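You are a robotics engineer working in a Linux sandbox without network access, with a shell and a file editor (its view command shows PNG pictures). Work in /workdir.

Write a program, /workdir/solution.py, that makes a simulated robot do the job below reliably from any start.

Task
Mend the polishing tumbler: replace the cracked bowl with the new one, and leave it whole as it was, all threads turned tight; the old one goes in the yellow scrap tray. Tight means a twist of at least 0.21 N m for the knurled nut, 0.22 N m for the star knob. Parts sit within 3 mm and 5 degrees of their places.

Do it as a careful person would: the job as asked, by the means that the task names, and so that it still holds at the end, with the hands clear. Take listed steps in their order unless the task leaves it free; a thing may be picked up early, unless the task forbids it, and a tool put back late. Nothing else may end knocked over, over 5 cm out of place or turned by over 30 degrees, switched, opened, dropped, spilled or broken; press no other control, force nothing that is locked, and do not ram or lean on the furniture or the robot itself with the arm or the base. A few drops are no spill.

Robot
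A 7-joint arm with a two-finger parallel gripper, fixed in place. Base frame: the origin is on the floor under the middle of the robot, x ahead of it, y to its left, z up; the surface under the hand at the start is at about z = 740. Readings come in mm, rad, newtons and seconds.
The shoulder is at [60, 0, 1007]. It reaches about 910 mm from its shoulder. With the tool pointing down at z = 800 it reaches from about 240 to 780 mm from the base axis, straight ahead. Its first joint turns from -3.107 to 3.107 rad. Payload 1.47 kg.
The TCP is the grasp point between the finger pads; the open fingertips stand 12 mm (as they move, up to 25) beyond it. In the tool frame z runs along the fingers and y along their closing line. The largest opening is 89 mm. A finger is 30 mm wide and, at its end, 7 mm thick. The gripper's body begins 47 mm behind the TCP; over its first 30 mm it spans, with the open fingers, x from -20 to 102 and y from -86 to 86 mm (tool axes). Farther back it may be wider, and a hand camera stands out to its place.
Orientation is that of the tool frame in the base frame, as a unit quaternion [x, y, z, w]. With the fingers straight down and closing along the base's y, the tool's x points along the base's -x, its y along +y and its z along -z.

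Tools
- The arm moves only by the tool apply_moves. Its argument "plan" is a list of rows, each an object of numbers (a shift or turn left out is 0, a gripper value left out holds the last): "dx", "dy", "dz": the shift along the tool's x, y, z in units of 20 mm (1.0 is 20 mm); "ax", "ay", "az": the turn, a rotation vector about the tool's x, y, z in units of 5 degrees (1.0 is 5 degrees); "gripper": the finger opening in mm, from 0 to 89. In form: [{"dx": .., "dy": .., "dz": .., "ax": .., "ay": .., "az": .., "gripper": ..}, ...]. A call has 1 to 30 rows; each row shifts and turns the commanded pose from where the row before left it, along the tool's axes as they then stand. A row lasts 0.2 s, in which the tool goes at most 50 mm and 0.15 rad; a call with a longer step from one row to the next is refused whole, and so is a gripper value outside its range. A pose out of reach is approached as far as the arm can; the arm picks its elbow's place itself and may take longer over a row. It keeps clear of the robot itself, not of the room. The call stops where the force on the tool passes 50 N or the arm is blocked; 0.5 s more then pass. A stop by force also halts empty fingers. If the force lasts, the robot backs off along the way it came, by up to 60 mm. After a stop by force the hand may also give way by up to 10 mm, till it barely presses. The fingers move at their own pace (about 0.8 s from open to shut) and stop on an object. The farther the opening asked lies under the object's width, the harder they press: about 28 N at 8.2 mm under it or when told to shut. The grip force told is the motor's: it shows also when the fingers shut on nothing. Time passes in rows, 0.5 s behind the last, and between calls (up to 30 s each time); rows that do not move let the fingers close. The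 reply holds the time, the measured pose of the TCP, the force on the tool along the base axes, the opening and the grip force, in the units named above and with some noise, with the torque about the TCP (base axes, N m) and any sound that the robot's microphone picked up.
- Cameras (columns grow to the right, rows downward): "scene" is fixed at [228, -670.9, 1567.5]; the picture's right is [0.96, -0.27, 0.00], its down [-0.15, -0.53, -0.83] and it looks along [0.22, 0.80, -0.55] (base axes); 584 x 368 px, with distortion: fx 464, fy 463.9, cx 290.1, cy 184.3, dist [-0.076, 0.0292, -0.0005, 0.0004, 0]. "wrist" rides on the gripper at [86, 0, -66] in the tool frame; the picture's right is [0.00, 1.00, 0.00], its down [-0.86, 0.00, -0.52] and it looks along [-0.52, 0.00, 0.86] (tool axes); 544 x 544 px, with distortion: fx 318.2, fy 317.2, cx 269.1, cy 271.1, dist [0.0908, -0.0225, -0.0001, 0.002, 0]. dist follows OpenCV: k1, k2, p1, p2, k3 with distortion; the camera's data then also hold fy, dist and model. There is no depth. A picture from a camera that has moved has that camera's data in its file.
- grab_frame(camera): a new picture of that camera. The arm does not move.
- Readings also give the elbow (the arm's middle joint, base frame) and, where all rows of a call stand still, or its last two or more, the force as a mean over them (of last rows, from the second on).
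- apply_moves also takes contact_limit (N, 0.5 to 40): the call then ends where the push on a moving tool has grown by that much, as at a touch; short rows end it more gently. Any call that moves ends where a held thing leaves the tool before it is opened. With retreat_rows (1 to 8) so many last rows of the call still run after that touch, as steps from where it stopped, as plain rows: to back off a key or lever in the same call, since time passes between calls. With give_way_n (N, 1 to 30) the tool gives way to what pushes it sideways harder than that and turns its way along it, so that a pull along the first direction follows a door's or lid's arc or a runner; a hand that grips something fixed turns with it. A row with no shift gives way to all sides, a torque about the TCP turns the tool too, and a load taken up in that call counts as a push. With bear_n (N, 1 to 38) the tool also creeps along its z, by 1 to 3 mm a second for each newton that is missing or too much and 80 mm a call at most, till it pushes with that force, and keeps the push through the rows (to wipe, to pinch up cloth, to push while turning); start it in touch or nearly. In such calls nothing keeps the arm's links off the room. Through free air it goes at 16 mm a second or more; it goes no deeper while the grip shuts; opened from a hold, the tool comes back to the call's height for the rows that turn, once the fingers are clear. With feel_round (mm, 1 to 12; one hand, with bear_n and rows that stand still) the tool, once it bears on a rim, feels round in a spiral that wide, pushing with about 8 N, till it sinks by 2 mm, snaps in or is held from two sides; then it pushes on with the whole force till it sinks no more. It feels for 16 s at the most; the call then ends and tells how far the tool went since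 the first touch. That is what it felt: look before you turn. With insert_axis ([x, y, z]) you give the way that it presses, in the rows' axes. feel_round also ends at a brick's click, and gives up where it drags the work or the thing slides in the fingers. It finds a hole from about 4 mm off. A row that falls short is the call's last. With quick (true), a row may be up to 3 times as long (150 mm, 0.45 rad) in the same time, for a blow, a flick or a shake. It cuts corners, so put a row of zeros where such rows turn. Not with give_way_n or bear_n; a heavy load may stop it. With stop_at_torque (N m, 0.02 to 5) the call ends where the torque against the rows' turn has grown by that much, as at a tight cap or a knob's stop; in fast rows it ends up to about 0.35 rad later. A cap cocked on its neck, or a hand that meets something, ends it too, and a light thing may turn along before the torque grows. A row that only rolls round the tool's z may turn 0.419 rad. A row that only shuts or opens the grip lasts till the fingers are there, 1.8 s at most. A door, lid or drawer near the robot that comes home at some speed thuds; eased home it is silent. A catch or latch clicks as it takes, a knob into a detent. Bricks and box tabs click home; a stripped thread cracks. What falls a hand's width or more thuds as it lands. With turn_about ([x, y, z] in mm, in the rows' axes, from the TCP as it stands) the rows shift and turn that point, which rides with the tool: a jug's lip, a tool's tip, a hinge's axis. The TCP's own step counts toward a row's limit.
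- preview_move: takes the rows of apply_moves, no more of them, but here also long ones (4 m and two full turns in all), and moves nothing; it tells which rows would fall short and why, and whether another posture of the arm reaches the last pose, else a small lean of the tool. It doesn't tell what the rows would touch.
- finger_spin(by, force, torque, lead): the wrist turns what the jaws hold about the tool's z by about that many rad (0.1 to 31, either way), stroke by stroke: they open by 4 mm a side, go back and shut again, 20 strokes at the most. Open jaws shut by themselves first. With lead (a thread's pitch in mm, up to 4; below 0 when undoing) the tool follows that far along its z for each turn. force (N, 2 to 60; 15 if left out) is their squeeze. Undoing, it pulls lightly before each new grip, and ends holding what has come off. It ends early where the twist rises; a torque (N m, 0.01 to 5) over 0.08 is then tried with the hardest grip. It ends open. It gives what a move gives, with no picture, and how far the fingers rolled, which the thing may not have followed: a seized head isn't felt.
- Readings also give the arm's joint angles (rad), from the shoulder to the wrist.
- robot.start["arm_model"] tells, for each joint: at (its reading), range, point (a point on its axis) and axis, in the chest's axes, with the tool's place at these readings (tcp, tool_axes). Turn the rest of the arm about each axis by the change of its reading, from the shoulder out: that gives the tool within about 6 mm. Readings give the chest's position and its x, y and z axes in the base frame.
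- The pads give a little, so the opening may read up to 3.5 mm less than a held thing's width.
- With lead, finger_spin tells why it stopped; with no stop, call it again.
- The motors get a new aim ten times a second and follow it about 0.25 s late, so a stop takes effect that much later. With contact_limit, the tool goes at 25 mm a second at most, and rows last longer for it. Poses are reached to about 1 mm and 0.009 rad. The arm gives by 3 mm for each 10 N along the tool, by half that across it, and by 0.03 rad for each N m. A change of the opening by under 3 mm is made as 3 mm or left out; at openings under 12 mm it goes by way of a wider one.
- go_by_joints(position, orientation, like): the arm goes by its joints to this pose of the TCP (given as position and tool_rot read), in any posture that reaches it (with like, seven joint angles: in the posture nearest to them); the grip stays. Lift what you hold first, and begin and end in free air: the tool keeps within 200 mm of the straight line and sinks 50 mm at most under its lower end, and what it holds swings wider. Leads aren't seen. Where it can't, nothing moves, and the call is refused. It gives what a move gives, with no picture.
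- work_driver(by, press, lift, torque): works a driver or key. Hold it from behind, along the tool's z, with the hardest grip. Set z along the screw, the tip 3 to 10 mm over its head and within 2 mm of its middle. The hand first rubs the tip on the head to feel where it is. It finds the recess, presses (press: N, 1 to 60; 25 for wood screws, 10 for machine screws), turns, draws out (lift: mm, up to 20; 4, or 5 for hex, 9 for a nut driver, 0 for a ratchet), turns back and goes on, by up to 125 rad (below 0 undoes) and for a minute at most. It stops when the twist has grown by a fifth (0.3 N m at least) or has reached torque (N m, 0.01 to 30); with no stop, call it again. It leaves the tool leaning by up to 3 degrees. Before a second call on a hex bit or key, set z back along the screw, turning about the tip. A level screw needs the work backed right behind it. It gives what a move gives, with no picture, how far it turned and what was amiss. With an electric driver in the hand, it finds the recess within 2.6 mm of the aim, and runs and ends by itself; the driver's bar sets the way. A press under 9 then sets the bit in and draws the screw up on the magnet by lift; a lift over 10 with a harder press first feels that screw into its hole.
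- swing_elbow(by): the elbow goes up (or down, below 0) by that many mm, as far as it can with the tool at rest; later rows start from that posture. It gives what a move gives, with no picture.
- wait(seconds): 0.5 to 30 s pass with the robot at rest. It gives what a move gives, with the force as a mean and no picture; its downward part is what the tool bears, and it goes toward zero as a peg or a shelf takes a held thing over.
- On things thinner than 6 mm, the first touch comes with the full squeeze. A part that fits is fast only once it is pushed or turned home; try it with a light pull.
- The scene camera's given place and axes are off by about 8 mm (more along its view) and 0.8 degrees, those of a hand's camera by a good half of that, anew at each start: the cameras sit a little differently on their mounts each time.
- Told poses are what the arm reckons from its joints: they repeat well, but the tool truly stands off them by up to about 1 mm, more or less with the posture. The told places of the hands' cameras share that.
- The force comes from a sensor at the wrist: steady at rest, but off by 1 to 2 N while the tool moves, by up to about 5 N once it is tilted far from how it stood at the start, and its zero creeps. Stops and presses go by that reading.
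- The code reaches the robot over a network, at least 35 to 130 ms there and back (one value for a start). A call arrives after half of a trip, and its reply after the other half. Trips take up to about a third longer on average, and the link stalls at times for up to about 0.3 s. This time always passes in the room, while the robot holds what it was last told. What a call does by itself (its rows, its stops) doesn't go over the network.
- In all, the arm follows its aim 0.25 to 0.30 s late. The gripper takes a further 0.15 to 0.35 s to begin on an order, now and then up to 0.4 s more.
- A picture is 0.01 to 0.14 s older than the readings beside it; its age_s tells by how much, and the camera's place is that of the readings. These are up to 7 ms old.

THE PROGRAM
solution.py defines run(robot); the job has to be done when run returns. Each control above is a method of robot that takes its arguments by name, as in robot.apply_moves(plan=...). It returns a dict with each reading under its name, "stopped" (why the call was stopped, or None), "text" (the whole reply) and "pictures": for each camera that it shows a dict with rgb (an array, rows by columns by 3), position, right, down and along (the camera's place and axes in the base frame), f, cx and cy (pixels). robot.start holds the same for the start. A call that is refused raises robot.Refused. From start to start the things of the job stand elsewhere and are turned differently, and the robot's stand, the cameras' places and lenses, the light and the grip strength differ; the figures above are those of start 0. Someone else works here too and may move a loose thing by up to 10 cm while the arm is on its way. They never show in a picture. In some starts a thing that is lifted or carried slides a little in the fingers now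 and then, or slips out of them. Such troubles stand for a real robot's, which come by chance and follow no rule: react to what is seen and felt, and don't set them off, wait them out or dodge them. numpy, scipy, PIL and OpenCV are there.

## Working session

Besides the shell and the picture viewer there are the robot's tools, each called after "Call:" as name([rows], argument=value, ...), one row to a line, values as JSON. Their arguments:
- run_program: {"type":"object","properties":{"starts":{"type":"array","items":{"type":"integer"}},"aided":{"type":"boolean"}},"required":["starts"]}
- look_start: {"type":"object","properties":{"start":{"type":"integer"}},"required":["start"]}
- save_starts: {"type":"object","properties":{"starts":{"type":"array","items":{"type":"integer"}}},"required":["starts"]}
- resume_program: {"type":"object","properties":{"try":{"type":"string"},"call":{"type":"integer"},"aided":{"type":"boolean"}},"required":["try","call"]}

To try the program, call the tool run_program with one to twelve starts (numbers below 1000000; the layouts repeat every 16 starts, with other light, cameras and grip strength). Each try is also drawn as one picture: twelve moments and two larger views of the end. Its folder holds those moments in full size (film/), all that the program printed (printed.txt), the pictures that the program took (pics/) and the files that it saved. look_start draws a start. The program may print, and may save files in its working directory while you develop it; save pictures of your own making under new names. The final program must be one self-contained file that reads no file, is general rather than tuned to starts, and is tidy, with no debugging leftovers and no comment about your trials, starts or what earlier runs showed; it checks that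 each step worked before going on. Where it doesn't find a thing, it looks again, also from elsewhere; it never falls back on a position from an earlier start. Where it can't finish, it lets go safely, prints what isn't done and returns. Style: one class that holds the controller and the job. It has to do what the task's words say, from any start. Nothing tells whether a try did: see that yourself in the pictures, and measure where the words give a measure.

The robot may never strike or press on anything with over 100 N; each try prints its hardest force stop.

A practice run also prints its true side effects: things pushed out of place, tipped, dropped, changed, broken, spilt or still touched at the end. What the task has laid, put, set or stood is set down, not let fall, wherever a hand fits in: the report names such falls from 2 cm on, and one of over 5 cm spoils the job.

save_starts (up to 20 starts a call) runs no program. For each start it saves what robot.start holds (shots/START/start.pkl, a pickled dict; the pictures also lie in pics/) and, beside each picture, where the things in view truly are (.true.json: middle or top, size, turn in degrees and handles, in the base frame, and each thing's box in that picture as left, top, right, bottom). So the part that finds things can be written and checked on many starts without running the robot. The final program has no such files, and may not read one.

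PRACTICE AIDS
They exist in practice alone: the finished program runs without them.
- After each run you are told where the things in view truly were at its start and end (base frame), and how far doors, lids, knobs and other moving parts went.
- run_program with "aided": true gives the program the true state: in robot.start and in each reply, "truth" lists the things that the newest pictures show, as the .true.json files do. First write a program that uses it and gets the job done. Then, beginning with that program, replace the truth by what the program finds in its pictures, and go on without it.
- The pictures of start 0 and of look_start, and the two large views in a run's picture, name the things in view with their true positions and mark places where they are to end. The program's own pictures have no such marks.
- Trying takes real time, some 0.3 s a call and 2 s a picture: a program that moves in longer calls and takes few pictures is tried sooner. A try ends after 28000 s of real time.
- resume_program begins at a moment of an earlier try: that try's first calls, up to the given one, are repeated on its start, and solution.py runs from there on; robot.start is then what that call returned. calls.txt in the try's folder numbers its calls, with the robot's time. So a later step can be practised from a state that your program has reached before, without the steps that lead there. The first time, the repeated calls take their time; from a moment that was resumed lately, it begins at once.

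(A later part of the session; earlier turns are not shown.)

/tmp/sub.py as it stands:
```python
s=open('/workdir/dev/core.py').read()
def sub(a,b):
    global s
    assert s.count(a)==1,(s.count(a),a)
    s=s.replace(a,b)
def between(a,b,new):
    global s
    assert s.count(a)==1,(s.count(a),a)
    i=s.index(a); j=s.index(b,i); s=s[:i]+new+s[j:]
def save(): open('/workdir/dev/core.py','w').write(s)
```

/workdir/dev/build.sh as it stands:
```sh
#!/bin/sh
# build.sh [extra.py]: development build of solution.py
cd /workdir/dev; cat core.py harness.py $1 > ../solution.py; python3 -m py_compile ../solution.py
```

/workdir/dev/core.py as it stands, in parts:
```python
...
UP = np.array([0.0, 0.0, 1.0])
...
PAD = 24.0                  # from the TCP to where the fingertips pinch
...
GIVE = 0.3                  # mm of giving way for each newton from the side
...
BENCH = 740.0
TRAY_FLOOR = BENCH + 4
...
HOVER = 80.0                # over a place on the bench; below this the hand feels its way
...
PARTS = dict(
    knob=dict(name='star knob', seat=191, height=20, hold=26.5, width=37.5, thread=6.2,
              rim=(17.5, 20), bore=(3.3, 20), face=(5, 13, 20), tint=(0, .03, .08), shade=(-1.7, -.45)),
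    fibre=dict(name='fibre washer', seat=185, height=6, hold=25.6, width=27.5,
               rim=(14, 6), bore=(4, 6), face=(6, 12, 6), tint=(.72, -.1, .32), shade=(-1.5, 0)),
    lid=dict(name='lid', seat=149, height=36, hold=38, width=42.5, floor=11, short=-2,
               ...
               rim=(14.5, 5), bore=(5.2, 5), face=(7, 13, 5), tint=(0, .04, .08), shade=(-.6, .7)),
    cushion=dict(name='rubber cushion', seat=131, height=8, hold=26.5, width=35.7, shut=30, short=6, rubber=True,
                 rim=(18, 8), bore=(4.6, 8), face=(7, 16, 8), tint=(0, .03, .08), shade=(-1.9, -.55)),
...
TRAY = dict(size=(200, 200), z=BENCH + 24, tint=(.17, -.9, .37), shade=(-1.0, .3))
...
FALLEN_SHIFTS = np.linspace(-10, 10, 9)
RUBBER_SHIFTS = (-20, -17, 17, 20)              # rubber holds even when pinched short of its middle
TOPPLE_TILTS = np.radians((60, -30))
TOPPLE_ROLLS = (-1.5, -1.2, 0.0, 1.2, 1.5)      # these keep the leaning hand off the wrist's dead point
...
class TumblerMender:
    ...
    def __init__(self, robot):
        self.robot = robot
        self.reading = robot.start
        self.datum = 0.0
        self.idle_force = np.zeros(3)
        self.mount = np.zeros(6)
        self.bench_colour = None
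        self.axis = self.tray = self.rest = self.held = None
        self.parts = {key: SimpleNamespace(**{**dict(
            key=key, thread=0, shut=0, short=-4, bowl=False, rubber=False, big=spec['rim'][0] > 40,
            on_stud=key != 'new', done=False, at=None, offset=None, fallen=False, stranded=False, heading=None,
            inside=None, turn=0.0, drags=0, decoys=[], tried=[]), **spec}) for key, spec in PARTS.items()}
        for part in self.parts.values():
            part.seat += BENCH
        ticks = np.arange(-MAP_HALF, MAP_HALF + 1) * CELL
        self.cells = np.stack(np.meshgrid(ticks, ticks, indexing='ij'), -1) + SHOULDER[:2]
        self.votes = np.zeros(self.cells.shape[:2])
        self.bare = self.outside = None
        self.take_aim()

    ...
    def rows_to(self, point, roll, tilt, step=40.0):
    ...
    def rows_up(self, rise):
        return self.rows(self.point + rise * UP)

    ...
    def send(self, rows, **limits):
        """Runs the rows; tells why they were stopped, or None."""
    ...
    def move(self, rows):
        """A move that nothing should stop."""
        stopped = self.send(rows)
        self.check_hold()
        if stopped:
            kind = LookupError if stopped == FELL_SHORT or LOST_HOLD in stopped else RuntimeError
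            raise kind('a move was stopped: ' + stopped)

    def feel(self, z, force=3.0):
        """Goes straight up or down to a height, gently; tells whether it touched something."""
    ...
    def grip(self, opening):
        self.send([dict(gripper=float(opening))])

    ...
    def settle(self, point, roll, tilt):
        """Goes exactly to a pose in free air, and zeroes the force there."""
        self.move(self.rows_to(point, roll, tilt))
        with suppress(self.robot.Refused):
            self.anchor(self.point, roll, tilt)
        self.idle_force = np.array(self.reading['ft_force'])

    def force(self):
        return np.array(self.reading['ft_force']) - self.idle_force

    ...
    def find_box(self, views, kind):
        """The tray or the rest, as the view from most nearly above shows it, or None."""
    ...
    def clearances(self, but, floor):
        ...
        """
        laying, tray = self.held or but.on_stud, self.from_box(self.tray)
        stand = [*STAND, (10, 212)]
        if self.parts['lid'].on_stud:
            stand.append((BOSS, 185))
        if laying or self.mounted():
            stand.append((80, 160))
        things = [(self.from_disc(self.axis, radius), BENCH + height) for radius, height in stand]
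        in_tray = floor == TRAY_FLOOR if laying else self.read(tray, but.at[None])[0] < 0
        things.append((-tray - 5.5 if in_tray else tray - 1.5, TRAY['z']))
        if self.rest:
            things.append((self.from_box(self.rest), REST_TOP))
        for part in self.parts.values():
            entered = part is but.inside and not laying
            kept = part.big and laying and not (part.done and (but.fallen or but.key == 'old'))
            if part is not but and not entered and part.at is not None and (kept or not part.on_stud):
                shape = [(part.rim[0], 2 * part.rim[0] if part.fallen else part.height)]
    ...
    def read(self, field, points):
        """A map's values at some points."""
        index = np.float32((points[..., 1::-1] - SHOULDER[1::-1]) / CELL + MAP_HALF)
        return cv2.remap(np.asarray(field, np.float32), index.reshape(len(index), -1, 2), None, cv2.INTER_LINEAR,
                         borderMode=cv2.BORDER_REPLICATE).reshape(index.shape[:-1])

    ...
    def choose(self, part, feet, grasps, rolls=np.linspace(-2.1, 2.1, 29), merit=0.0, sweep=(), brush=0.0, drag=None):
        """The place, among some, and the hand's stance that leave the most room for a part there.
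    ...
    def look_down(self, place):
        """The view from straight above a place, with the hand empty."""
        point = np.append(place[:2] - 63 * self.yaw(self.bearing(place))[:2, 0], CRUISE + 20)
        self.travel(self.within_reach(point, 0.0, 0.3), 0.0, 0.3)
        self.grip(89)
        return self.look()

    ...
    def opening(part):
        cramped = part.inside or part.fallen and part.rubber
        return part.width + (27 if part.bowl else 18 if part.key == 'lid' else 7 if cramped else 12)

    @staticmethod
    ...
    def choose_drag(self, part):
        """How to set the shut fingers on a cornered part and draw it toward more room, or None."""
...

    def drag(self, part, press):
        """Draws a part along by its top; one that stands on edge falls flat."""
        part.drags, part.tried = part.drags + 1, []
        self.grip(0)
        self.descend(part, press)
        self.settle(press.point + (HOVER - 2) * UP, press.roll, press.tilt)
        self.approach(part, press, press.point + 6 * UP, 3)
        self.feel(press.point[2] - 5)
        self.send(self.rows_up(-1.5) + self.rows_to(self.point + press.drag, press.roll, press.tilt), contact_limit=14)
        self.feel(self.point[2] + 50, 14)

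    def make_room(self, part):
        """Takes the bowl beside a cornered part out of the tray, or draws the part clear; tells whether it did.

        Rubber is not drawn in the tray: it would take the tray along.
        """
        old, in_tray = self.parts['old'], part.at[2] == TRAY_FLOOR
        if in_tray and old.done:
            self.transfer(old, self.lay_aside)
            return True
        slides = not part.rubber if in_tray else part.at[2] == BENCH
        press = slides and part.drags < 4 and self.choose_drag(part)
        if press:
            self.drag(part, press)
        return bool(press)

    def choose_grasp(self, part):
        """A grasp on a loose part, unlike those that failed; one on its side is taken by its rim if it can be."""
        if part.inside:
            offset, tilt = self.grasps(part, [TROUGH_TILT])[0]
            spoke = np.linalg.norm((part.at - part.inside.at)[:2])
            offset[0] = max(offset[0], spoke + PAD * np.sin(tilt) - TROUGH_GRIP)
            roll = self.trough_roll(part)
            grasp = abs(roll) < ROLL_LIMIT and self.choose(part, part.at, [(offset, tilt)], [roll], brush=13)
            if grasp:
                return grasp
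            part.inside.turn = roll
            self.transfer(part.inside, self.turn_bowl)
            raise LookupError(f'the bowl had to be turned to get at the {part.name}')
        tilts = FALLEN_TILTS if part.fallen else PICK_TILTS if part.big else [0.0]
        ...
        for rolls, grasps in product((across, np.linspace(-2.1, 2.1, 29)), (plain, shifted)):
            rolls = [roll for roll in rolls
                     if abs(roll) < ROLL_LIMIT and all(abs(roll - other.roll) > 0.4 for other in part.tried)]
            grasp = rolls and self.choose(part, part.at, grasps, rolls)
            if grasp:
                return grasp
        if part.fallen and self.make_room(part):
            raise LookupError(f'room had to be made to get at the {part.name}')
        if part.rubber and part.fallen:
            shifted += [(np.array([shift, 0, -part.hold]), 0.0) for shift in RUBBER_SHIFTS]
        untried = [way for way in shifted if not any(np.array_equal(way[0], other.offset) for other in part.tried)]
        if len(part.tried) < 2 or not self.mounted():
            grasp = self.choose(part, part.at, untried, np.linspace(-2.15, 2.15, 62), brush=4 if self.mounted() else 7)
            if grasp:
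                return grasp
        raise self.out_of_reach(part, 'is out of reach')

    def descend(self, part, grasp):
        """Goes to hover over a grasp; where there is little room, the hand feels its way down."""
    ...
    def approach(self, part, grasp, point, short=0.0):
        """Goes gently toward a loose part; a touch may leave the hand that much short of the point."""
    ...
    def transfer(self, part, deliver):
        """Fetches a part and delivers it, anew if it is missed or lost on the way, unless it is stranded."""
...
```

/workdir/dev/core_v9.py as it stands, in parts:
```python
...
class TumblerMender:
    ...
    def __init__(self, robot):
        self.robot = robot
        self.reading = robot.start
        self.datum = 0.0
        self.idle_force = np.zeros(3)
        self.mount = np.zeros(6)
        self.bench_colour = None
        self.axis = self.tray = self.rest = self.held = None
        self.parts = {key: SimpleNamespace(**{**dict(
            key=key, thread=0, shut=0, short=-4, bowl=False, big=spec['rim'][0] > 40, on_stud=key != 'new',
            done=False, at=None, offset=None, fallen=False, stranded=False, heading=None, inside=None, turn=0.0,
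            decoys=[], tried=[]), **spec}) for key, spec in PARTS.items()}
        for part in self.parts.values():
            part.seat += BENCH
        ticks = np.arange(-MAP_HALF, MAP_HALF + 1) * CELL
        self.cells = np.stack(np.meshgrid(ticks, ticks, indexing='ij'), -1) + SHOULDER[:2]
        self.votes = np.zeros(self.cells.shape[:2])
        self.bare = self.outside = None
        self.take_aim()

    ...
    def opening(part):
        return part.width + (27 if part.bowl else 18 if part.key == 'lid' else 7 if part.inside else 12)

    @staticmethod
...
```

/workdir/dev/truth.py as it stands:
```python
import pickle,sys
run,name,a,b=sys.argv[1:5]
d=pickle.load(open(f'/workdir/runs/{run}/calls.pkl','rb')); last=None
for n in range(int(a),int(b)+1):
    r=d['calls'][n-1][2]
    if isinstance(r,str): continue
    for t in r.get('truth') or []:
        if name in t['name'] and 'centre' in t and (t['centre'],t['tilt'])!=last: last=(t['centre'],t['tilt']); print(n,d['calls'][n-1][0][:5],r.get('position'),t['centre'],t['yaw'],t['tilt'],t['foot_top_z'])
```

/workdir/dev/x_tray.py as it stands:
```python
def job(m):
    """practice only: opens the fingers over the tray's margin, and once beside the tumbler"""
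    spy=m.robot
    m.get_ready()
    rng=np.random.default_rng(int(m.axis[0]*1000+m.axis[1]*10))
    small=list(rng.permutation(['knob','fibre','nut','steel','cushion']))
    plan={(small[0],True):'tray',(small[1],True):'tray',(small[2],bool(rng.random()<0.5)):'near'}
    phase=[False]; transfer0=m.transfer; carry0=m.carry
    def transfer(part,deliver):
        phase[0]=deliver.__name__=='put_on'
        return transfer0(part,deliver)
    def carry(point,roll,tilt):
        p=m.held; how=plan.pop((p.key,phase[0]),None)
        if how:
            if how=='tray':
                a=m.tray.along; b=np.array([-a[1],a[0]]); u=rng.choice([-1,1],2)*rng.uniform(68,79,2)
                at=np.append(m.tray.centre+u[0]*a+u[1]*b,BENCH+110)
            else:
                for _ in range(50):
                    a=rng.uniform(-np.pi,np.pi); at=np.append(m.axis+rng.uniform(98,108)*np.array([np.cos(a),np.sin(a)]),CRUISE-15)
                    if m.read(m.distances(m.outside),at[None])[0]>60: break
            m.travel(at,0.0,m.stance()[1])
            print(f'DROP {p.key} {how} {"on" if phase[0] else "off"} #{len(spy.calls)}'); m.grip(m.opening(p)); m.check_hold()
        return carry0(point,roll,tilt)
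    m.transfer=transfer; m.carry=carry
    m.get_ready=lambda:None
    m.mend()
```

```bash
cd /workdir/dev; python3 - <<'EOF'
exec(open('/tmp/sub.py').read())
sub("""        cramped = part.inside or part.fallen and part.rubber
        return part.width + (27 if part.bowl else 18 if part.key == 'lid' else 7 if cramped else 12)
""","""        return part.width + (27 if part.bowl else 18 if part.key == 'lid' else 7 if part.inside else 12)
""")
sub("width=35.7, shut=30, short=6, rubber=True,","width=35.7, shut=30, short=6,")
sub("""            key=key, thread=0, shut=0, short=-4, bowl=False, rubber=False, big=spec['rim'][0] > 40,
            on_stud=key != 'new', done=False, at=None, offset=None, fallen=False, stranded=False, heading=None,
            inside=None, turn=0.0, drags=0, decoys=[], tried=[]), **spec}) for key, spec in PARTS.items()}""",
"""            key=key, thread=0, shut=0, short=-4, bowl=False, big=spec['rim'][0] > 40, on_stud=key != 'new',
            done=False, at=None, offset=None, fallen=False, stranded=False, heading=None, inside=None, turn=0.0,
            drags=0, decoys=[], tried=[]), **spec}) for key, spec in PARTS.items()}""")
sub("slides = not part.rubber if in_tray else part.at[2] == BENCH","slides = part.key != 'cushion' if in_tray else part.at[2] == BENCH")
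sub("""        if part.rubber and part.fallen:
            shifted += [(np.array([shift, 0, -part.hold]), 0.0) for shift in RUBBER_SHIFTS]
""","")
sub("""RUBBER_SHIFTS = (-20, -17, 17, 20)              # rubber holds even when pinched short of its middle
""","")
save()
EOF
for r in 108 111 112; do echo "--- $r"; grep -A11 "choose_drag" ../runs/069_start$r/trace.txt | grep -E "choose_drag|contact_limit': (3.0|14)" | sed -E 's/score=.*room/room/; s/offset=\[[^]]*\] //; s/ Tz.*j7 [-0-9.]+//' | cut -c1-130 | head -16; done
```

```text
--- 108
 choose_drag (cushion) -> {room=9.99 roll=0.75 tilt=0.17 drag=[33.94, -33.94, 0.0]} 
  #236 apply1 {'contact_limit': 3.0} t488.6 p[380.9, 270.0, 778.0] F[-0.4, -0.3, -0.2] stopped in row 1: the force on the tool cha
  #237 apply3 {'contact_limit': 14} t491.4 p[415.7, 237.5, 778.6] F[-2.3, 1.4, 4.5]  
  #238 apply2 {'contact_limit': 14} t494.0 p[414.8, 236.3, 827.0] F[-0.3, -0.1, -0.3]  
 choose_drag (cushion) -> {room=11.77 roll=0.60 tilt=0.17 drag=[33.94, -33.94, 0.0]} 
  #258 apply1 {'contact_limit': 3.0} t521.9 p[411.5, 243.7, 778.0] F[-0.5, -0.5, -0.5] stopped in row 1: the force on the tool cha
  #259 apply3 {'contact_limit': 14} t524.7 p[444.6, 211.1, 778.1] F[-1.8, 1.9, 3.8]  
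  #260 apply2 {'contact_limit': 14} t527.3 p[444.5, 209.1, 826.5] F[-0.7, -0.3, -0.3]  
 choose_drag (cushion) -> {room=13.71 roll=0.60 tilt=0.17 drag=[24.75, -24.75, 0.0]} 
  #280 apply1 {'contact_limit': 3.0} t556.5 p[444.0, 210.4, 778.1] F[-0.3, -0.3, 0.5] stopped in row 1: the force on the tool chan
  #281 apply2 {'contact_limit': 14} t558.7 p[468.1, 187.3, 778.0] F[-1.6, 1.5, 4.1]  
  #282 apply2 {'contact_limit': 14} t561.3 p[468.2, 185.8, 826.5] F[-0.3, -0.1, -0.3]  
 choose_drag (cushion) -> {room=9.72 roll=-1.05 tilt=0.00 drag=[24.75, -24.75, 0.0]} 
  #302 apply1 {'contact_limit': 3.0} t591.4 p[457.5, 187.7, 776.3] F[-0.6, 0.1, 0.5] stopped in row 1: the force on the tool chang
  #303 apply2 {'contact_limit': 14} t593.6 p[481.6, 164.2, 776.3] F[-1.6, 1.8, 4.3]  
  #304 apply2 {'contact_limit': 14} t596.3 p[482.2, 163.0, 824.9] F[-0.6, -0.6, -0.3]  
--- 111
 choose_drag (cushion) -> {room=13.12 roll=0.75 tilt=-0.17 drag=[-24.75, 24.75, 0.0]} 
  #258 apply1 {'contact_limit': 3.0} t516.2 p[612.7, 28.8, 778.1] F[0.3, 0.0, 0.1] stopped in row 1: the force on the tool changed
  #259 apply2 {'contact_limit': 14} t518.5 p[589.2, 52.3, 778.2] F[2.0, -1.4, 3.7]  
  #260 apply2 {'contact_limit': 14} t521.1 p[587.9, 53.0, 826.6] F[0.3, 0.0, -0.3]  
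 choose_drag (cushion) -> {room=9.39 roll=0.15 tilt=0.00 drag=[-24.75, 24.75, 0.0]} 
  #280 apply1 {'contact_limit': 3.0} t550.6 p[603.0, 39.4, 776.3] F[-0.2, -0.3, 0.5] stopped in row 1: the force on the tool chang
  #281 apply2 {'contact_limit': 14} t552.8 p[579.8, 64.2, 776.2] F[1.4, -2.2, 3.3]  
  #282 apply2 {'contact_limit': 14} t555.4 p[578.6, 64.7, 824.8] F[0.1, -0.4, -0.4]  
 choose_drag (cushion) -> {room=10.15 roll=0.15 tilt=0.00 drag=[-24.75, 24.75, 0.0]} 
  #302 apply1 {'contact_limit': 3.0} t584.6 p[581.3, 64.0, 776.2] F[-0.1, -0.2, 0.1] stopped in row 1: the force on the tool chang
  #303 apply2 {'contact_limit': 14} t586.9 p[557.6, 86.7, 776.2] F[1.6, -2.3, 3.6]  
  #304 apply2 {'contact_limit': 14} t589.5 p[556.0, 88.5, 824.6] F[0.2, 0.0, -0.3]  
 choose_drag (steel) -> {room=10.19 roll=-1.50 tilt=0.00 drag=[-24.75, 24.75, 0.0]} 
  #429 apply1 {'contact_limit': 3.0} t793.6 p[578.1, 72.0, 773.0] F[0.2, -0.3, 0.4] stopped in row 1: the force on the tool change
  #430 apply2 {'contact_limit': 14} t795.8 p[555.1, 96.1, 773.3] F[0.7, -1.1, 2.7]  
  #431 apply2 {'contact_limit': 14} t798.4 p[553.4, 97.3, 821.6] F[0.2, 0.3, -0.2]  
--- 112
 choose_drag (steel) -> None 
 choose_drag (nut) -> {room=8.13 roll=-0.75 tilt=-0.17 drag=[-33.94, -33.94, 0.0]} 
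  #412 apply1 {'contact_limit': 3.0} t767.1 p[632.8, 201.7, 786.4] F[-0.7, 0.9, 1.8] stopped in row 1: the force on the tool chang
  #413 apply3 {'contact_limit': 14} t769.8 p[598.7, 167.9, 784.3] F[-0.3, 0.6, 0.7]  
  #414 apply2 {'contact_limit': 14} t772.4 p[599.0, 168.1, 835.2] F[-0.6, 0.7, 0.2]  
 choose_drag (nut) -> {room=5.96 roll=-0.75 tilt=-0.17 drag=[-45.25, -45.25, 0.0]} 
  #435 apply1 {'contact_limit': 3.0} t806.7 p[635.3, 202.4, 786.5] F[-0.8, 0.7, 1.5] stopped in row 1: the force on the tool chang
  #436 apply3 {'contact_limit': 14} t810.0 p[589.9, 157.2, 784.7] F[-0.5, 0.6, 0.6]  
  #437 apply2 {'contact_limit': 14} t812.6 p[590.5, 157.4, 835.2] F[-0.4, 0.6, 0.7]  
 choose_drag (nut) -> {room=6.15 roll=-0.75 tilt=-0.17 drag=[-33.94, -33.94, 0.0]} 
  #458 apply1 {'contact_limit': 3.0} t845.5 p[635.9, 202.3, 786.5] F[-0.5, 0.9, 0.7] stopped in row 1: the force on the tool chang
  #459 apply3 {'contact_limit': 14} t848.2 p[601.6, 169.8, 786.5] F[-0.1, 0.9, 4.1]  
  #460 apply2 {'contact_limit': 14} t850.8 p[600.7, 168.7, 834.9] F[-0.3, 0.6, 0.6]  
 choose_drag (knob) -> {room=18.08 roll=-0.75 tilt=-0.17 drag=[-24.75, -24.75, 0.0]} 
  #640 apply1 {'contact_limit': 3.0} t1184.4 p[624.4, 192.0, 790.5] F[-0.6, 0.9, 1.6] stopped in row 1: the force on the tool chan
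  #641 apply2 {'contact_limit': 14} t1186.5 p[600.8, 168.3, 790.3] F[0.2, 1.8, 4.1]  
```

```bash
cd /workdir/dev; python3 - <<'EOF'
exec(open('/tmp/sub.py').read())
between("    def drag(self, part, press):","    def choose_grasp(self, part):",'''    def drag(self, part, press):
        """Draws a thing along by its top, with the shut fingers; a part that stands on edge falls flat."""
        self.grip(0)
        self.descend(part, press)
        self.settle(press.point + (HOVER - 2) * UP, press.roll, press.tilt)
        self.approach(part, press, press.point + 6 * UP, 3)
        self.feel(press.point[2] - 5)
        self.move(self.rows_up(-np.clip(GIVE * (DRAG_PUSH - self.force()[2]), 0, 2)))
        self.send(self.rows_to(self.point + press.drag, press.roll, press.tilt), contact_limit=14)
        self.feel(self.point[2] + 50, 14)

    def return_tray(self, part):
        """Draws the tray back, by its floor, if it has come along with the part in it; tells whether it is seen."""
        home = self.tray.centre
        for _ in range(2):
            tray = self.find_box([self.look_down(home)], TRAY)
            if not tray or np.linalg.norm(home - tray.centre) < 8:
                return bool(tray)
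            self.tray, back = tray, np.append(home - tray.centre, 0)
            press = self.choose(part, np.append(tray.centre, TRAY_FLOOR), [(-PAD * UP, 0.0)], drag=back)
            if press:
                self.drag(part, press)
        return False

    def make_room(self, part):
        """Takes the bowl beside a cornered part out of the tray, or draws the part clear; tells whether it did."""
        old, in_tray = self.parts['old'], part.at[2] == TRAY_FLOOR
        if in_tray and old.done:
            self.transfer(old, self.lay_aside)
            return True
        press = part.at[2] <= TRAY_FLOOR and part.drags < MOST_DRAGS and self.choose_drag(part)
        if press:
            part.drags, part.tried = part.drags + 1, []
            self.drag(part, press)
            if in_tray and not self.return_tray(part):
                part.drags = MOST_DRAGS
        return bool(press)

''')
sub("tells whether it is seen.","tells whether it is home.")
sub("""TOPPLE_TILTS = ""","""DRAG_PUSH = 3.0
MOST_DRAGS = 6
TOPPLE_TILTS = """)
save()
EOF
awk 'length>120' core.py
python3 mkres.py 069_start108 216 "P['cushion'].fallen=True; m.transfer(P['cushion'],m.put_on); m.transfer(P['old'],m.scrap); return" 2>&1 | tail -2 | cut -c1-200
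```

```text
(no output)
```

Call:
resume_program(try="069_start108", call=216, aided=true)

```text
start 108: the program ran to its end; ended at 551 s after 61 calls; force stops 0; side effects: none; picture: runs/072_start108/film.png
truly, at the start (base frame, mm): tumbler base middle [332.0, 422.0, 843.0], turned -78.0 degrees; new bowl middle [399.0, 629.0, 775.0], turned -81.0 degrees; tumbler lid middle [332.0, 422.0, 907.0], turned -78.0 degrees; red fibre washer middle [332.0, 422.0, 928.0], turned -78.0 degrees; star knob middle [332.0, 422.0, 941.0], turned -78.0 degrees; cracked bowl middle [332.0, 422.0, 860.0], turned -78.0 degrees; yellow scrap tray top [448.0, 195.0, 744.0], turned 90.0 degrees; yellow scrap tray middle [448.0, 195.0, 752.0], turned -90.0 degrees; ribbed washer rest middle [288.0, 210.0, 746.0], turned -90.0 degrees
truly, at the end (base frame, mm): tumbler base middle [333.0, 422.0, 843.0], turned -78.0 degrees; new bowl middle [333.0, 422.0, 860.0], turned -160.0 degrees; rubber cushion middle [400.0, 245.0, 748.0], turned 89.0 degrees; thick steel washer middle [289.0, 162.0, 755.0], turned -48.0 degrees; tumbler lid middle [504.0, 480.0, 758.0], turned -88.0 degrees; red fibre washer middle [290.0, 210.0, 756.0], turned -93.0 degrees; knurled nut middle [557.0, 367.0, 748.0], turned -7.0 degrees; star knob middle [487.0, 342.0, 750.0], turned -87.0 degrees; cracked bowl middle [474.0, 169.0, 779.0], turned -26.0 degrees; yellow scrap tray top [473.0, 168.0, 744.0], turned 88.0 degrees
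room had to be made to get at the rubber cushion; trying again
the rubber cushion is out of reach; stripping the stud to get at it
t 551.2 calls 61
```

```bash
cd /workdir/dev; grep -v -E "^ (spot|patch)" ../runs/072_start108/trace.txt | sed -n 17,42p | sed -E 's/ Tz.*j7 [-0-9.]+//' | cut -c1-200; ls ../runs/072_start108/pics | head -12 | tr '\n' ' '
```

```text
 search (cushion) -> None 
  #14 apply1  t476.1 p[323.4, 229.8, 1016.3] F[-0.5, -0.3, -0.1]  
 choose (cushion,[370.93, 271.12, 744.0],(([0.0, 0.0, -26.5],0.00),([0.74, 0.0 -> None 
 choose (cushion,[370.93, 271.12, 744.0],(([-10.0, 0.0, -26.5],0.00),([-7.5, 0 -> None 
 choose (cushion,[370.93, 271.12, 744.0],(([0.0, 0.0, -32.0],0.00),([-10.6, 0. -> {score=22.27 foot=[370.93, 271.12, 744.0] point=[381.52, 270.58, 778.24] room=9.88 roll=0.75 tilt=0.17 offset=[-10.6, 
 choose_drag (cushion) -> {score=22.27 foot=[370.93, 271.12, 744.0] point=[381.52, 270.58, 778.24] room=9.88 roll=0.75 tilt=0.17 offset=[-10.6, 0.0, -34.24] drag=[33.94, -33.94, 0.0]} 
  #15 apply1  t479.0 p[323.4, 229.8, 1016.3] F[-0.5, -0.1, -0.1]  
  #16 apply13  t482.3 p[381.2, 271.1, 858.6] F[-0.4, -0.1, -0.6]  
  #17 apply1  t483.1 p[382.4, 271.0, 856.5] F[-0.5, 0.2, -0.1]  
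  #18 go_by0  t484.0 p[381.6, 270.5, 856.6] F[-0.7, -0.1, -0.3]  
  #19 apply2 {'contact_limit': 4.0} t487.5 p[381.2, 270.1, 784.8] F[-0.5, -0.2, 0.2]  
  #20 apply1 {'contact_limit': 3.0} t488.8 p[381.1, 270.5, 778.1] F[-0.3, 0.0, -0.1] stopped in row 1: the force on the tool changed by as much a 
 feel (773.24) -> True err [-0.42, -0.08, 0.0]
  #21 apply1  t489.6 p[381.2, 270.6, 778.1] F[-0.7, -0.5, 2.4]  
  #22 apply2 {'contact_limit': 14} t492.1 p[415.6, 236.2, 778.4] F[-1.8, 0.9, 3.1]  
  #23 apply2 {'contact_limit': 14} t494.8 p[415.6, 236.8, 827.7] F[-0.5, -0.2, -0.5]  
 feel (826.70,14) -> False err [0.14, 0.16, 0.44]
  #24 apply13  t498.0 p[391.0, 166.9, 1016.4] F[-0.6, -0.3, -0.1]  
  #25 apply1  t499.8 p[391.1, 166.9, 1016.4] F[-0.7, -0.1, 0.0]  
  #26 pic
 find_box ((view),{'size': (200, 200), 'z': 764.0, 'tint': (0.17, -0.9, 0.37), ' -> {centre=[472.81, 167.67] along=[0.04, 1.0] size=(200,200) error=1.47} 
 choose (cushion,[472.81, 167.67, 744.0],(([-0.0, -0.0, -24.0],0.00))) -> None 
  #27 apply1  t501.0 p[391.1, 166.9, 1016.4] F[-0.7, -0.2, -0.1]  
  #28 apply1  t501.9 p[391.1, 166.9, 1016.4] F[-0.8, -0.3, 0.0]  
  #29 pic
 find_box ((view),{'size': (200, 200), 'z': 764.0, 'tint': (0.17, -0.9, 0.37), ' -> {centre=[473.27, 167.65] along=[0.04, 1.0] size=(200,200) error=1.50} 
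262_wrist.json 262_wrist.png 265_wrist.json 265_wrist.png 268_wrist.json 268_wrist.png 271_wrist.json 271_wrist.png 285_wrist.json 285_wrist.png 288_wrist.json 288_wrist.png 
```

```bash
cd /workdir/dev; python3 - <<'EOF'
exec(open('/tmp/sub.py').read())
sub("in_tray = floor == TRAY_FLOOR if laying else self.read(tray, but.at[None])[0] < 0","in_tray = floor == TRAY_FLOOR or not laying and self.read(tray, but.at[None])[0] < 0")
save()
EOF
python3 mkres.py 069_start108 216 "P['cushion'].fallen=True; m.transfer(P['cushion'],m.put_on); m.transfer(P['old'],m.scrap); return" 2>&1 | tail -2 | cut -c1-200
```

```text
(no output)
```

Call:
resume_program(try="069_start108", call=216, aided=true)

```text
start 108: the program ran to its end; ended at 588 s after 79 calls; force stops 0; side effects: none; picture: runs/073_start108/film.png
truly, at the start (base frame, mm): tumbler base middle [332.0, 422.0, 843.0], turned -78.0 degrees; new bowl middle [399.0, 629.0, 775.0], turned -81.0 degrees; tumbler lid middle [332.0, 422.0, 907.0], turned -78.0 degrees; red fibre washer middle [332.0, 422.0, 928.0], turned -78.0 degrees; star knob middle [332.0, 422.0, 941.0], turned -78.0 degrees; cracked bowl middle [332.0, 422.0, 860.0], turned -78.0 degrees; yellow scrap tray top [448.0, 195.0, 744.0], turned 90.0 degrees; yellow scrap tray middle [448.0, 195.0, 752.0], turned -90.0 degrees; ribbed washer rest middle [288.0, 210.0, 746.0], turned -90.0 degrees
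truly, at the end (base frame, mm): tumbler base middle [333.0, 422.0, 843.0], turned -78.0 degrees; new bowl middle [333.0, 422.0, 860.0], turned -160.0 degrees; rubber cushion middle [393.0, 277.0, 748.0], turned 80.0 degrees; thick steel washer middle [289.0, 162.0, 755.0], turned -48.0 degrees; tumbler lid middle [504.0, 480.0, 758.0], turned -88.0 degrees; red fibre washer middle [290.0, 210.0, 756.0], turned -93.0 degrees; knurled nut middle [557.0, 367.0, 748.0], turned -7.0 degrees; star knob middle [487.0, 342.0, 750.0], turned -87.0 degrees; cracked bowl middle [453.0, 193.0, 779.0], turned 29.0 degrees; yellow scrap tray top [452.0, 192.0, 744.0], turned 79.0 degrees
room had to be made to get at the rubber cushion; trying again
the rubber cushion is out of reach; stripping the stud to get at it
t 587.4 calls 79
```

```bash
cd /workdir/dev; grep -v -E "^ (spot|patch)" ../runs/073_start108/trace.txt | sed -n 36,90p | grep -v -E "apply1 |go_by" | sed -E 's/ Tz.*j7 [-0-9.]+//; s/\(\(view.*-> /-> /' | cut -c1-170; python3 truth.py 073_start108 tray 1 79; python3 truth.py 073_start108 cushion 1 79
```

```text
  #26 pic
 find_box -> {centre=[474.07, 164.41] along=[0.05, 1.0] size=(200,200) error=1.74} 
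 choose (cushion,[474.07, 164.41, 744.0],(([-0.0, -0.0, -24.0],0.00))) -> {score=41.00 foot=[474.07, 164.41, 744.0] point=[474.07, 164.41, 768.0] room=35.77 roll=0.00 til
  #28 apply9  t505.1 p[475.1, 164.4, 848.6] F[-0.5, 0.0, -0.2]  
  #31 apply2 {'contact_limit': 4.0} t510.4 p[474.1, 164.5, 774.5] F[-0.2, 0.0, -0.3]  
 feel (763.00) -> True err [-0.47, -0.31, 0.0]
  #34 apply2 {'contact_limit': 14} t514.6 p[447.7, 194.7, 768.5] F[0.9, -0.7, 2.4]  
  #35 apply2 {'contact_limit': 14} t517.3 p[447.8, 194.9, 817.9] F[-0.6, 0.0, -0.4]  
 feel (817.16,14) -> False err [0.3, -0.1, 0.18]
  #36 apply9  t519.7 p[390.8, 166.9, 1016.1] F[-0.3, -0.3, -0.5]  
  #38 pic
 find_box -> {centre=[460.58, 181.48] along=[0.13, 0.99] size=(200,200) error=1.27} 
 choose (cushion,[460.58, 181.48, 744.0],(([-0.0, -0.0, -24.0],0.00))) -> {score=41.00 foot=[460.58, 181.48, 744.0] point=[460.58, 181.48, 768.0] room=45.53 roll=0.00 til
  #40 apply8  t526.0 p[460.8, 181.4, 848.7] F[-0.1, -0.3, -0.3]  
  #43 apply2 {'contact_limit': 4.0} t531.2 p[460.5, 181.1, 774.4] F[-0.1, -0.1, -0.5]  
 feel (763.00) -> True err [0.52, -0.08, 0.0]
  #47 apply2 {'contact_limit': 14} t537.3 p[447.1, 195.3, 817.2] F[-0.2, -0.4, -0.7]  
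 feel (816.83,14) -> False err [-0.4, 0.3, -0.19]
!! pick_up: LookupError('room had to be made to get at the rubber cushion')
 unwind () -> None 
  #49 apply13  t542.0 p[298.0, 368.7, 1016.4] F[0.0, -0.1, -0.5]  
  #51 pic
  #54 pic
  #55 apply4  t547.0 p[323.5, 229.1, 1016.6] F[-0.6, -0.4, -0.2]  
  #57 pic
  #60 pic
 find_box -> {centre=[452.43, 191.44] along=[0.18, 0.98] size=(200,200) error=2.35} 
 search (cushion) -> None 
 choose (cushion,[392.43, 277.78, 744.0],(([0.0, 0.0, -26.5],0.00),([0.74, 0.0 -> None 
 choose (cushion,[392.43, 277.78, 744.0],(([-10.0, 0.0, -26.5],0.00),([-7.5, 0 -> None 
 choose (cushion,[392.43, 277.78, 744.0],(([-10.0, 0.0, -26.5],0.00),([-7.5, 0 -> None 
!! pick_up: LookupError('the rubber cushion is out of reach')
== transfer (old,scrap)
 unwind () -> None 
1 apply [383.8, 585.0, 865.3] [448.0, 195.0, 752.0] -90.0 0 [740.0, 765.0]
22 apply [415.6, 236.2, 778.4] [474.0, 165.0, 752.0] -93.0 0 [740.0, 765.0]
33 apply [474.4, 164.6, 768.3] [475.0, 165.0, 752.0] -93.0 0 [740.0, 765.0]
34 apply [447.7, 194.7, 768.5] [460.0, 182.0, 752.0] -98.0 0 [740.0, 765.0]
44 apply [461.1, 181.4, 768.2] [461.0, 183.0, 752.0] -98.0 0 [740.0, 765.0]
46 apply [447.9, 194.6, 768.3] [452.0, 192.0, 752.0] -101.0 0 [740.0, 765.0]
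4 grab_ None [371.0, 271.0, 748.0] 91.0 0 [744.0, 752.0]
22 apply [415.6, 236.2, 778.4] [402.0, 243.0, 748.0] 88.0 0 [744.0, 752.0]
23 apply [414.8, 236.1, 827.3] [402.0, 242.0, 748.0] 88.0 0 [744.0, 752.0]
33 apply [474.4, 164.6, 768.3] [403.0, 243.0, 748.0] 88.0 0 [744.0, 752.0]
34 apply [447.7, 194.7, 768.5] [396.0, 265.0, 748.0] 83.0 0 [744.0, 752.0]
44 apply [461.1, 181.4, 768.2] [397.0, 265.0, 748.0] 83.0 0 [744.0, 752.0]
46 apply [447.9, 194.6, 768.3] [393.0, 277.0, 748.0] 80.0 0 [744.0, 752.0]
```

```bash
cd /workdir/dev; python3 - <<'EOF'
exec(open('/tmp/sub.py').read())
between("    def drag(self, part, press):","    def choose_grasp(self, part):",'''    def drag(self, part, press):
        """Draws a part along by its top; one that stands on edge falls flat."""
        part.drags, part.tried = part.drags + 1, []
        self.grip(0)
        self.descend(part, press)
        self.settle(press.point + (HOVER - 2) * UP, press.roll, press.tilt)
        self.approach(part, press, press.point + 6 * UP, 3)
        self.feel(press.point[2] - 5)
        self.send(self.rows_up(-1.5) + self.rows_to(self.point + press.drag, press.roll, press.tilt), contact_limit=14)
        self.feel(self.point[2] + 50, 14)

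    def make_room(self, part):
        """Takes the bowl beside a cornered part out of the tray, or draws the part clear; tells whether it did.

        Rubber is not drawn in the tray: it would take the tray along.
        """
        old, in_tray = self.parts['old'], part.at[2] == TRAY_FLOOR
        if in_tray and old.done:
            self.transfer(old, self.lay_aside)
            return True
        slides = part.key != 'cushion' if in_tray else part.at[2] == BENCH
        press = slides and part.drags < 4 and self.choose_drag(part)
        if press:
            self.drag(part, press)
        return bool(press)

''')
sub("""DRAG_PUSH = 3.0
MOST_DRAGS = 6
""","")
save()
EOF
awk 'length>120' core.py; grep -n -E "^== transfer|^!!" ../runs/069_start113/trace.txt | tail -8 | cut -c1-120; grep -B6 "there is no room" ../runs/069_start113/trace.txt | head -12 | cut -c1-200; python3 truth.py 069_start111 nut 500 640 | cut -c1-140 | head -20
```

```text
507:== transfer (old,scrap)
534:== transfer (steel,put_on)
564:== transfer (nut,put_on)
579:!! put_on: LookupError('the knurled nut slipped from the fingers')
608:== transfer (old,lay_aside)
630:!! pick_up: LookupError('room had to be made to get at the knurled nut')
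667:!! lay_aside: RuntimeError('there is no room for the knurled nut')
668:!! put_on: RuntimeError('there is no room for the knurled nut')
  #399 apply1  t746.8 p[482.4, 181.7, 848.3] F[-0.4, 0.1, 0.2] Tz-0.01 g39.1 j7 0.309  
  #400 go_by0  t747.6 p[482.3, 181.9, 849.4] F[-0.6, -0.2, 0.1] Tz-0.02 g39.1 j7 0.309  
  #401 apply2 {'contact_limit': 4.0} t751.3 p[482.4, 182.2, 770.9] F[-0.3, -0.1, 0.2] Tz-0.01 g39.1 j7 0.33  
  #402 apply1  t752.7 p[482.4, 182.2, 770.9] F[-0.2, -0.1, 0.4] Tz-0.01 g27.0 j7 0.33  
  #403 apply1  t753.5 p[482.5, 182.1, 786.1] F[-0.3, 0.1, -0.3] Tz-0.02 g27.0 j7 0.325  
 choose (nut,arr,(([0.0, 0.0, -26.5],0.00)),(-1.50,-1.20,0.00,1.20)) -> None 
!! lay_aside: RuntimeError('there is no room for the knurled nut')
!! put_on: RuntimeError('there is no room for the knurled nut')
500 apply [534.2, 522.4, 766.8] [535.0, 523.0, 748.0] -120.0 0 [740.0, 756.0]
501 apply [534.1, 522.3, 782.3] [534.0, 523.0, 764.0] -120.0 0 [756.0, 772.0]
502 apply [502.6, 245.9, 981.6] [503.0, 246.0, 963.0] -139.0 0 [955.0, 971.0]
503 apply [502.6, 245.8, 981.2] [749.0, 439.0, 755.0] 41.0 55 [736.0, 774.0]
504 apply [502.6, 245.8, 981.2] [734.0, 465.0, 754.0] -55.0 90 [734.0, 774.0]
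505 apply [375.7, 268.6, 1016.0] [733.0, 467.0, 754.0] -55.0 90 [734.0, 774.0]
537 apply [733.4, 467.4, 795.3] [734.0, 466.0, 753.0] -55.0 90 [734.0, 773.0]
538 apply [711.9, 473.4, 793.9] [745.0, 485.0, 750.0] -65.0 1 [741.0, 758.0]
539 apply [712.0, 473.1, 844.0] [744.0, 484.0, 748.0] -65.0 0 [740.0, 756.0]
```

```bash
cd /workdir/dev; python3 - <<'EOF'
exec(open('/tmp/sub.py').read())
sub('''        """Takes the bowl beside a cornered part out of the tray, or draws the part clear; tells whether it did.

        Rubber is not drawn in the tray: it would take the tray along.
        """''','''        """Gets a cornered part to a place with more room; tells whether anything could be done.

        A bowl beside it in the tray makes way meanwhile. Rubber is not drawn there: it would take the tray along.
        """''')
sub("""            self.transfer(old, self.lay_aside)
            return True
""","""            for thing, deliver in ((old, self.lay_aside), (part, self.lay_aside), (old, self.scrap)):
                self.transfer(thing, deliver)
            return True
""")
save()
EOF
awk 'length>120' core.py
python3 - <<'EOF'
s=open('/workdir/dev/x_tray.py').read()
s=s.replace("""    plan={(small[0],True):'tray',(small[1],True):'tray',(small[2],bool(rng.random()<0.5)):'near'}""",
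"""    small=[k for k in small if k!='cushion']
    plan={(small[0],True):'tray',(small[1],True):'tray'}""")
s=s.replace("u=rng.choice([-1,1],2)*rng.uniform(68,79,2)","u=rng.choice([-1,1],2)*rng.permutation([rng.uniform(74,84),rng.uniform(35,80)])").replace("BENCH+110","BENCH+125")
open('/workdir/dev/x_tray.py','w').write(s)
EOF
./build.sh x_tray.py
```

```text
(no output)
```

Call:
run_program(starts=[113,114,115,116,117,118], aided=true)

```text
start 113: the program ran to its end; ended at 1444 s after 775 calls; force stops 0; side effects: none; picture: runs/074_start113/film.png
truly, at the start (base frame, mm): tumbler base middle [635.0, 314.0, 843.0], turned -122.0 degrees; new bowl middle [478.0, 546.0, 775.0], turned -110.0 degrees; tumbler lid middle [635.0, 314.0, 907.0], turned -122.0 degrees; red fibre washer middle [635.0, 314.0, 928.0], turned -122.0 degrees; star knob middle [635.0, 314.0, 941.0], turned -122.0 degrees; cracked bowl middle [635.0, 314.0, 860.0], turned -122.0 degrees; yellow scrap tray top [598.0, 95.0, 744.0], turned 90.0 degrees; ribbed washer rest middle [438.0, 110.0, 746.0], turned -90.0 degrees; yellow scrap tray middle [598.0, 95.0, 752.0], turned -90.0 degrees
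truly, at the end (base frame, mm): tumbler base middle [635.0, 315.0, 843.0], turned -123.0 degrees; new bowl middle [634.0, 315.0, 860.0], turned 139.0 degrees; tumbler lid middle [635.0, 315.0, 907.0], turned -124.0 degrees; red fibre washer middle [634.0, 315.0, 928.0], turned -150.0 degrees; star knob middle [635.0, 315.0, 941.0], turned -105.0 degrees; cracked bowl middle [594.0, 97.0, 779.0], turned -53.0 degrees; yellow scrap tray top [594.0, 95.0, 744.0], turned 89.0 degrees; tumbler leaflet middle [883.0, 342.0, 873.0], turned -91.0 degrees; yellow scrap tray middle [594.0, 95.0, 752.0], turned -91.0 degrees; ribbed washer rest middle [439.0, 110.0, 746.0], turned -90.0 degrees
DROP nut tray on #219
the knurled nut slipped from the fingers; trying again
room had to be made to get at the knurled nut; trying again
DROP fibre tray on #409
the fibre washer slipped from the fingers; trying again
the fibre washer was missed; trying again
room had to be made to get at the fibre washer; trying again
room had to be made to get at the fibre washer; trying again
the fibre washer did not go on the stud; trying again
The tumbler is mended.
t 1444.1 calls 775

start 114: the program ran to its end; ended at 1238 s after 636 calls; force stops 0; side effects: none; picture: runs/074_start114/film.png
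truly, at the start (base frame, mm): tumbler base middle [482.0, 486.0, 843.0], turned -91.0 degrees; new bowl middle [441.0, 677.0, 775.0], turned -95.0 degrees; tumbler lid middle [482.0, 486.0, 907.0], turned -91.0 degrees; red fibre washer middle [482.0, 486.0, 928.0], turned -91.0 degrees; star knob middle [482.0, 486.0, 941.0], turned -91.0 degrees; cracked bowl middle [482.0, 486.0, 860.0], turned -91.0 degrees; yellow scrap tray top [541.0, 258.0, 744.0], turned 83.0 degrees; ribbed washer rest middle [388.0, 260.0, 746.0], turned -90.0 degrees; yellow scrap tray middle [541.0, 258.0, 752.0], turned -97.0 degrees
truly, at the end (base frame, mm): tumbler base middle [476.0, 489.0, 843.0], turned -90.0 degrees; new bowl middle [477.0, 489.0, 860.0], turned -90.0 degrees; tumbler lid middle [477.0, 489.0, 907.0], turned -92.0 degrees; red fibre washer middle [477.0, 489.0, 928.0], turned -63.0 degrees; star knob middle [476.0, 489.0, 941.0], turned -1.0 degrees; cracked bowl middle [541.0, 260.0, 779.0], turned -146.0 degrees; yellow scrap tray top [541.0, 258.0, 744.0], turned 83.0 degrees; yellow scrap tray middle [541.0, 258.0, 752.0], turned -97.0 degrees; ribbed washer rest middle [388.0, 260.0, 746.0], turned -90.0 degrees; tumbler leaflet middle [839.0, 500.0, 873.0], turned -99.0 degrees
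the steel washer slipped from the fingers; trying again
the steel washer slipped from the fingers; trying again
the steel washer is out of reach; stripping the stud to get at it
DROP fibre tray on #455
the fibre washer slipped from the fingers; trying again
room had to be made to get at the fibre washer; trying again
room had to be made to get at the fibre washer; trying again
The tumbler is mended.
t 1237.9 calls 636

start 115: the program ran to its end; ended at 1502 s after 707 calls; force stops 0; side effects: none; picture: runs/074_start115/film.png
truly, at the start (base frame, mm): tumbler base middle [368.0, 365.0, 843.0], turned -108.0 degrees; new bowl middle [345.0, 557.0, 775.0], turned -88.0 degrees; tumbler lid middle [368.0, 365.0, 907.0], turned -108.0 degrees; red fibre washer middle [368.0, 365.0, 928.0], turned -108.0 degrees; star knob middle [368.0, 365.0, 941.0], turned -108.0 degrees; cracked bowl middle [368.0, 365.0, 860.0], turned -108.0 degrees; yellow scrap tray top [505.0, 155.0, 744.0], turned 91.0 degrees; ribbed washer rest middle [338.0, 160.0, 746.0], turned -90.0 degrees
truly, at the end (base frame, mm): tumbler base middle [368.0, 365.0, 843.0], turned -108.0 degrees; new bowl middle [367.0, 366.0, 860.0], turned -167.0 degrees; tumbler lid middle [368.0, 365.0, 907.0], turned -109.0 degrees; red fibre washer middle [368.0, 365.0, 928.0], turned -135.0 degrees; star knob middle [368.0, 365.0, 941.0], turned -28.0 degrees; cracked bowl middle [503.0, 155.0, 779.0], turned -60.0 degrees; yellow scrap tray top [505.0, 154.0, 744.0], turned 91.0 degrees; ribbed washer rest middle [339.0, 160.0, 746.0], turned -90.0 degrees; yellow scrap tray middle [505.0, 154.0, 752.0], turned -89.0 degrees
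DROP steel tray on #203
the steel washer slipped from the fingers; trying again
room had to be made to get at the steel washer; trying again
DROP fibre tray on #388
the fibre washer slipped from the fingers; trying again
the fibre washer is out of reach; stripping the stud to get at it
The tumbler is mended.
t 1501.6 calls 707

start 116: the program ran to its end; ended at 1147 s after 570 calls; force stops 0; side effects: none; picture: runs/074_start116/film.png
truly, at the start (base frame, mm): tumbler base middle [489.0, 317.0, 843.0], turned -71.0 degrees; new bowl middle [500.0, 550.0, 775.0], turned -80.0 degrees; tumbler lid middle [489.0, 317.0, 907.0], turned -71.0 degrees; red fibre washer middle [489.0, 317.0, 928.0], turned -71.0 degrees; star knob middle [489.0, 317.0, 941.0], turned -71.0 degrees; cracked bowl middle [489.0, 317.0, 860.0], turned -71.0 degrees; yellow scrap tray top [580.0, 108.0, 744.0], turned 90.0 degrees
truly, at the end (base frame, mm): tumbler base middle [489.0, 317.0, 843.0], turned -71.0 degrees; new bowl middle [490.0, 317.0, 860.0], turned -158.0 degrees; tumbler lid middle [490.0, 317.0, 907.0], turned -62.0 degrees; red fibre washer middle [489.0, 317.0, 928.0], turned -67.0 degrees; star knob middle [489.0, 317.0, 941.0], turned -117.0 degrees; cracked bowl middle [579.0, 108.0, 779.0], turned 1.0 degrees; yellow scrap tray top [580.0, 108.0, 744.0], turned 90.0 degrees; ribbed washer rest middle [438.0, 110.0, 746.0], turned -90.0 degrees; yellow scrap tray middle [580.0, 108.0, 752.0], turned -90.0 degrees; tumbler leaflet middle [857.0, 415.0, 873.0], turned -80.0 degrees
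the new bowl was missed; trying again
DROP steel tray on #222
the steel washer slipped from the fingers; trying again
room had to be made to get at the steel washer; trying again
DROP knob tray on #424
the star knob slipped from the fingers; trying again
room had to be made to get at the star knob; trying again
The tumbler is mended.
t 1146.6 calls 570

start 117: the program ran to its end; ended at 1129 s after 576 calls; force stops 0; side effects: none; picture: runs/074_start117/film.png
truly, at the start (base frame, mm): tumbler base middle [467.0, 520.0, 843.0], turned -106.0 degrees; new bowl middle [451.0, 723.0, 775.0], turned -78.0 degrees; tumbler lid middle [467.0, 520.0, 907.0], turned -106.0 degrees; red fibre washer middle [467.0, 520.0, 928.0], turned -106.0 degrees; star knob middle [467.0, 520.0, 941.0], turned -106.0 degrees; cracked bowl middle [467.0, 520.0, 860.0], turned -106.0 degrees; yellow scrap tray top [552.0, 305.0, 744.0], turned 88.0 degrees; ribbed washer rest middle [388.0, 310.0, 746.0], turned -90.0 degrees; yellow scrap tray middle [552.0, 305.0, 752.0], turned -92.0 degrees
truly, at the end (base frame, mm): tumbler base middle [467.0, 520.0, 843.0], turned -106.0 degrees; new bowl middle [468.0, 520.0, 860.0], turned -71.0 degrees; tumbler lid middle [468.0, 519.0, 907.0], turned -107.0 degrees; red fibre washer middle [468.0, 520.0, 928.0], turned 178.0 degrees; star knob middle [467.0, 520.0, 941.0], turned -35.0 degrees; cracked bowl middle [553.0, 304.0, 779.0], turned 141.0 degrees; yellow scrap tray top [553.0, 305.0, 744.0], turned 88.0 degrees; ribbed washer rest middle [388.0, 310.0, 746.0], turned -90.0 degrees; yellow scrap tray middle [553.0, 305.0, 752.0], turned -92.0 degrees; tumbler leaflet middle [827.0, 603.0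, 873.0], turned -106.0 degrees
DROP steel tray on #203
the steel washer slipped from the fingers; trying again
room had to be made to get at the steel washer; trying again
room had to be made to get at the steel washer; trying again
DROP fibre tray on #410
the fibre washer slipped from the fingers; trying again
room had to be made to get at the fibre washer; trying again
The tumbler is mended.
t 1129.2 calls 576

start 118: the program ran to its end; ended at 1288 s after 647 calls; force stops 0; side effects: none; picture: runs/074_start118/film.png
truly, at the start (base frame, mm): tumbler base middle [486.0, 372.0, 843.0], turned -89.0 degrees; new bowl middle [444.0, 569.0, 775.0], turned -90.0 degrees; tumbler lid middle [486.0, 372.0, 907.0], turned -89.0 degrees; red fibre washer middle [486.0, 372.0, 928.0], turned -89.0 degrees; star knob middle [486.0, 372.0, 941.0], turned -89.0 degrees; cracked bowl middle [486.0, 372.0, 860.0], turned -89.0 degrees; yellow scrap tray top [535.0, 166.0, 744.0], turned 92.0 degrees; ribbed washer rest middle [338.0, 160.0, 746.0], turned -90.0 degrees
truly, at the end (base frame, mm): tumbler base middle [486.0, 372.0, 843.0], turned -89.0 degrees; new bowl middle [487.0, 373.0, 860.0], turned 169.0 degrees; tumbler lid middle [487.0, 372.0, 907.0], turned -55.0 degrees; red fibre washer middle [486.0, 372.0, 928.0], turned 124.0 degrees; star knob middle [486.0, 372.0, 941.0], turned -11.0 degrees; cracked bowl middle [537.0, 167.0, 779.0], turned -97.0 degrees; yellow scrap tray top [536.0, 167.0, 744.0], turned 92.0 degrees; yellow scrap tray middle [536.0, 167.0, 752.0], turned -88.0 degrees; tumbler leaflet middle [784.0, 438.0, 873.0], turned -85.0 degrees; ribbed washer rest middle [338.0, 160.0, 746.0], turned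 -90.0 degrees
DROP nut tray on #219
the knurled nut slipped from the fingers; trying again
room had to be made to get at the knurled nut; trying again
DROP fibre tray on #396
the fibre washer slipped from the fingers; trying again
the fibre washer was missed; trying again
the fibre washer was missed; trying again
the fibre washer was missed; trying again
the fibre washer was missed; trying again
room had to be made to get at the fibre washer; trying again
The tumbler is mended.
t 1287.5 calls 647
```

```bash
cd /workdir/dev; cp core.py core_v10.py; cp core.py ../solution.py; python3 -m py_compile ../solution.py && echo compiled; awk 'length>120' ../solution.py; python3 -m pyflakes ../solution.py 2>&1 | head; grep -n -E "truth|pickle|open\(|harness" ../solution.py; python3 - <<'EOF'
import re
s=open('/workdir/solution.py').read()
print('unused methods:',[n for n in re.findall(r'def (\w+)',s) if len(re.findall(r'\b'+n+r'\b',s))<2])
print('unused consts:',[n for n in re.findall(r'^([A-Z_]+) =',s,re.M) if len(re.findall(r'\b'+n+r'\b',s))<2])
EOF
wc -l ../solution.py
```

```text
compiled
python3.13: No module named pyflakes
unused methods: ['__init__', 'run']
unused consts: []
1414 ../solution.py
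```

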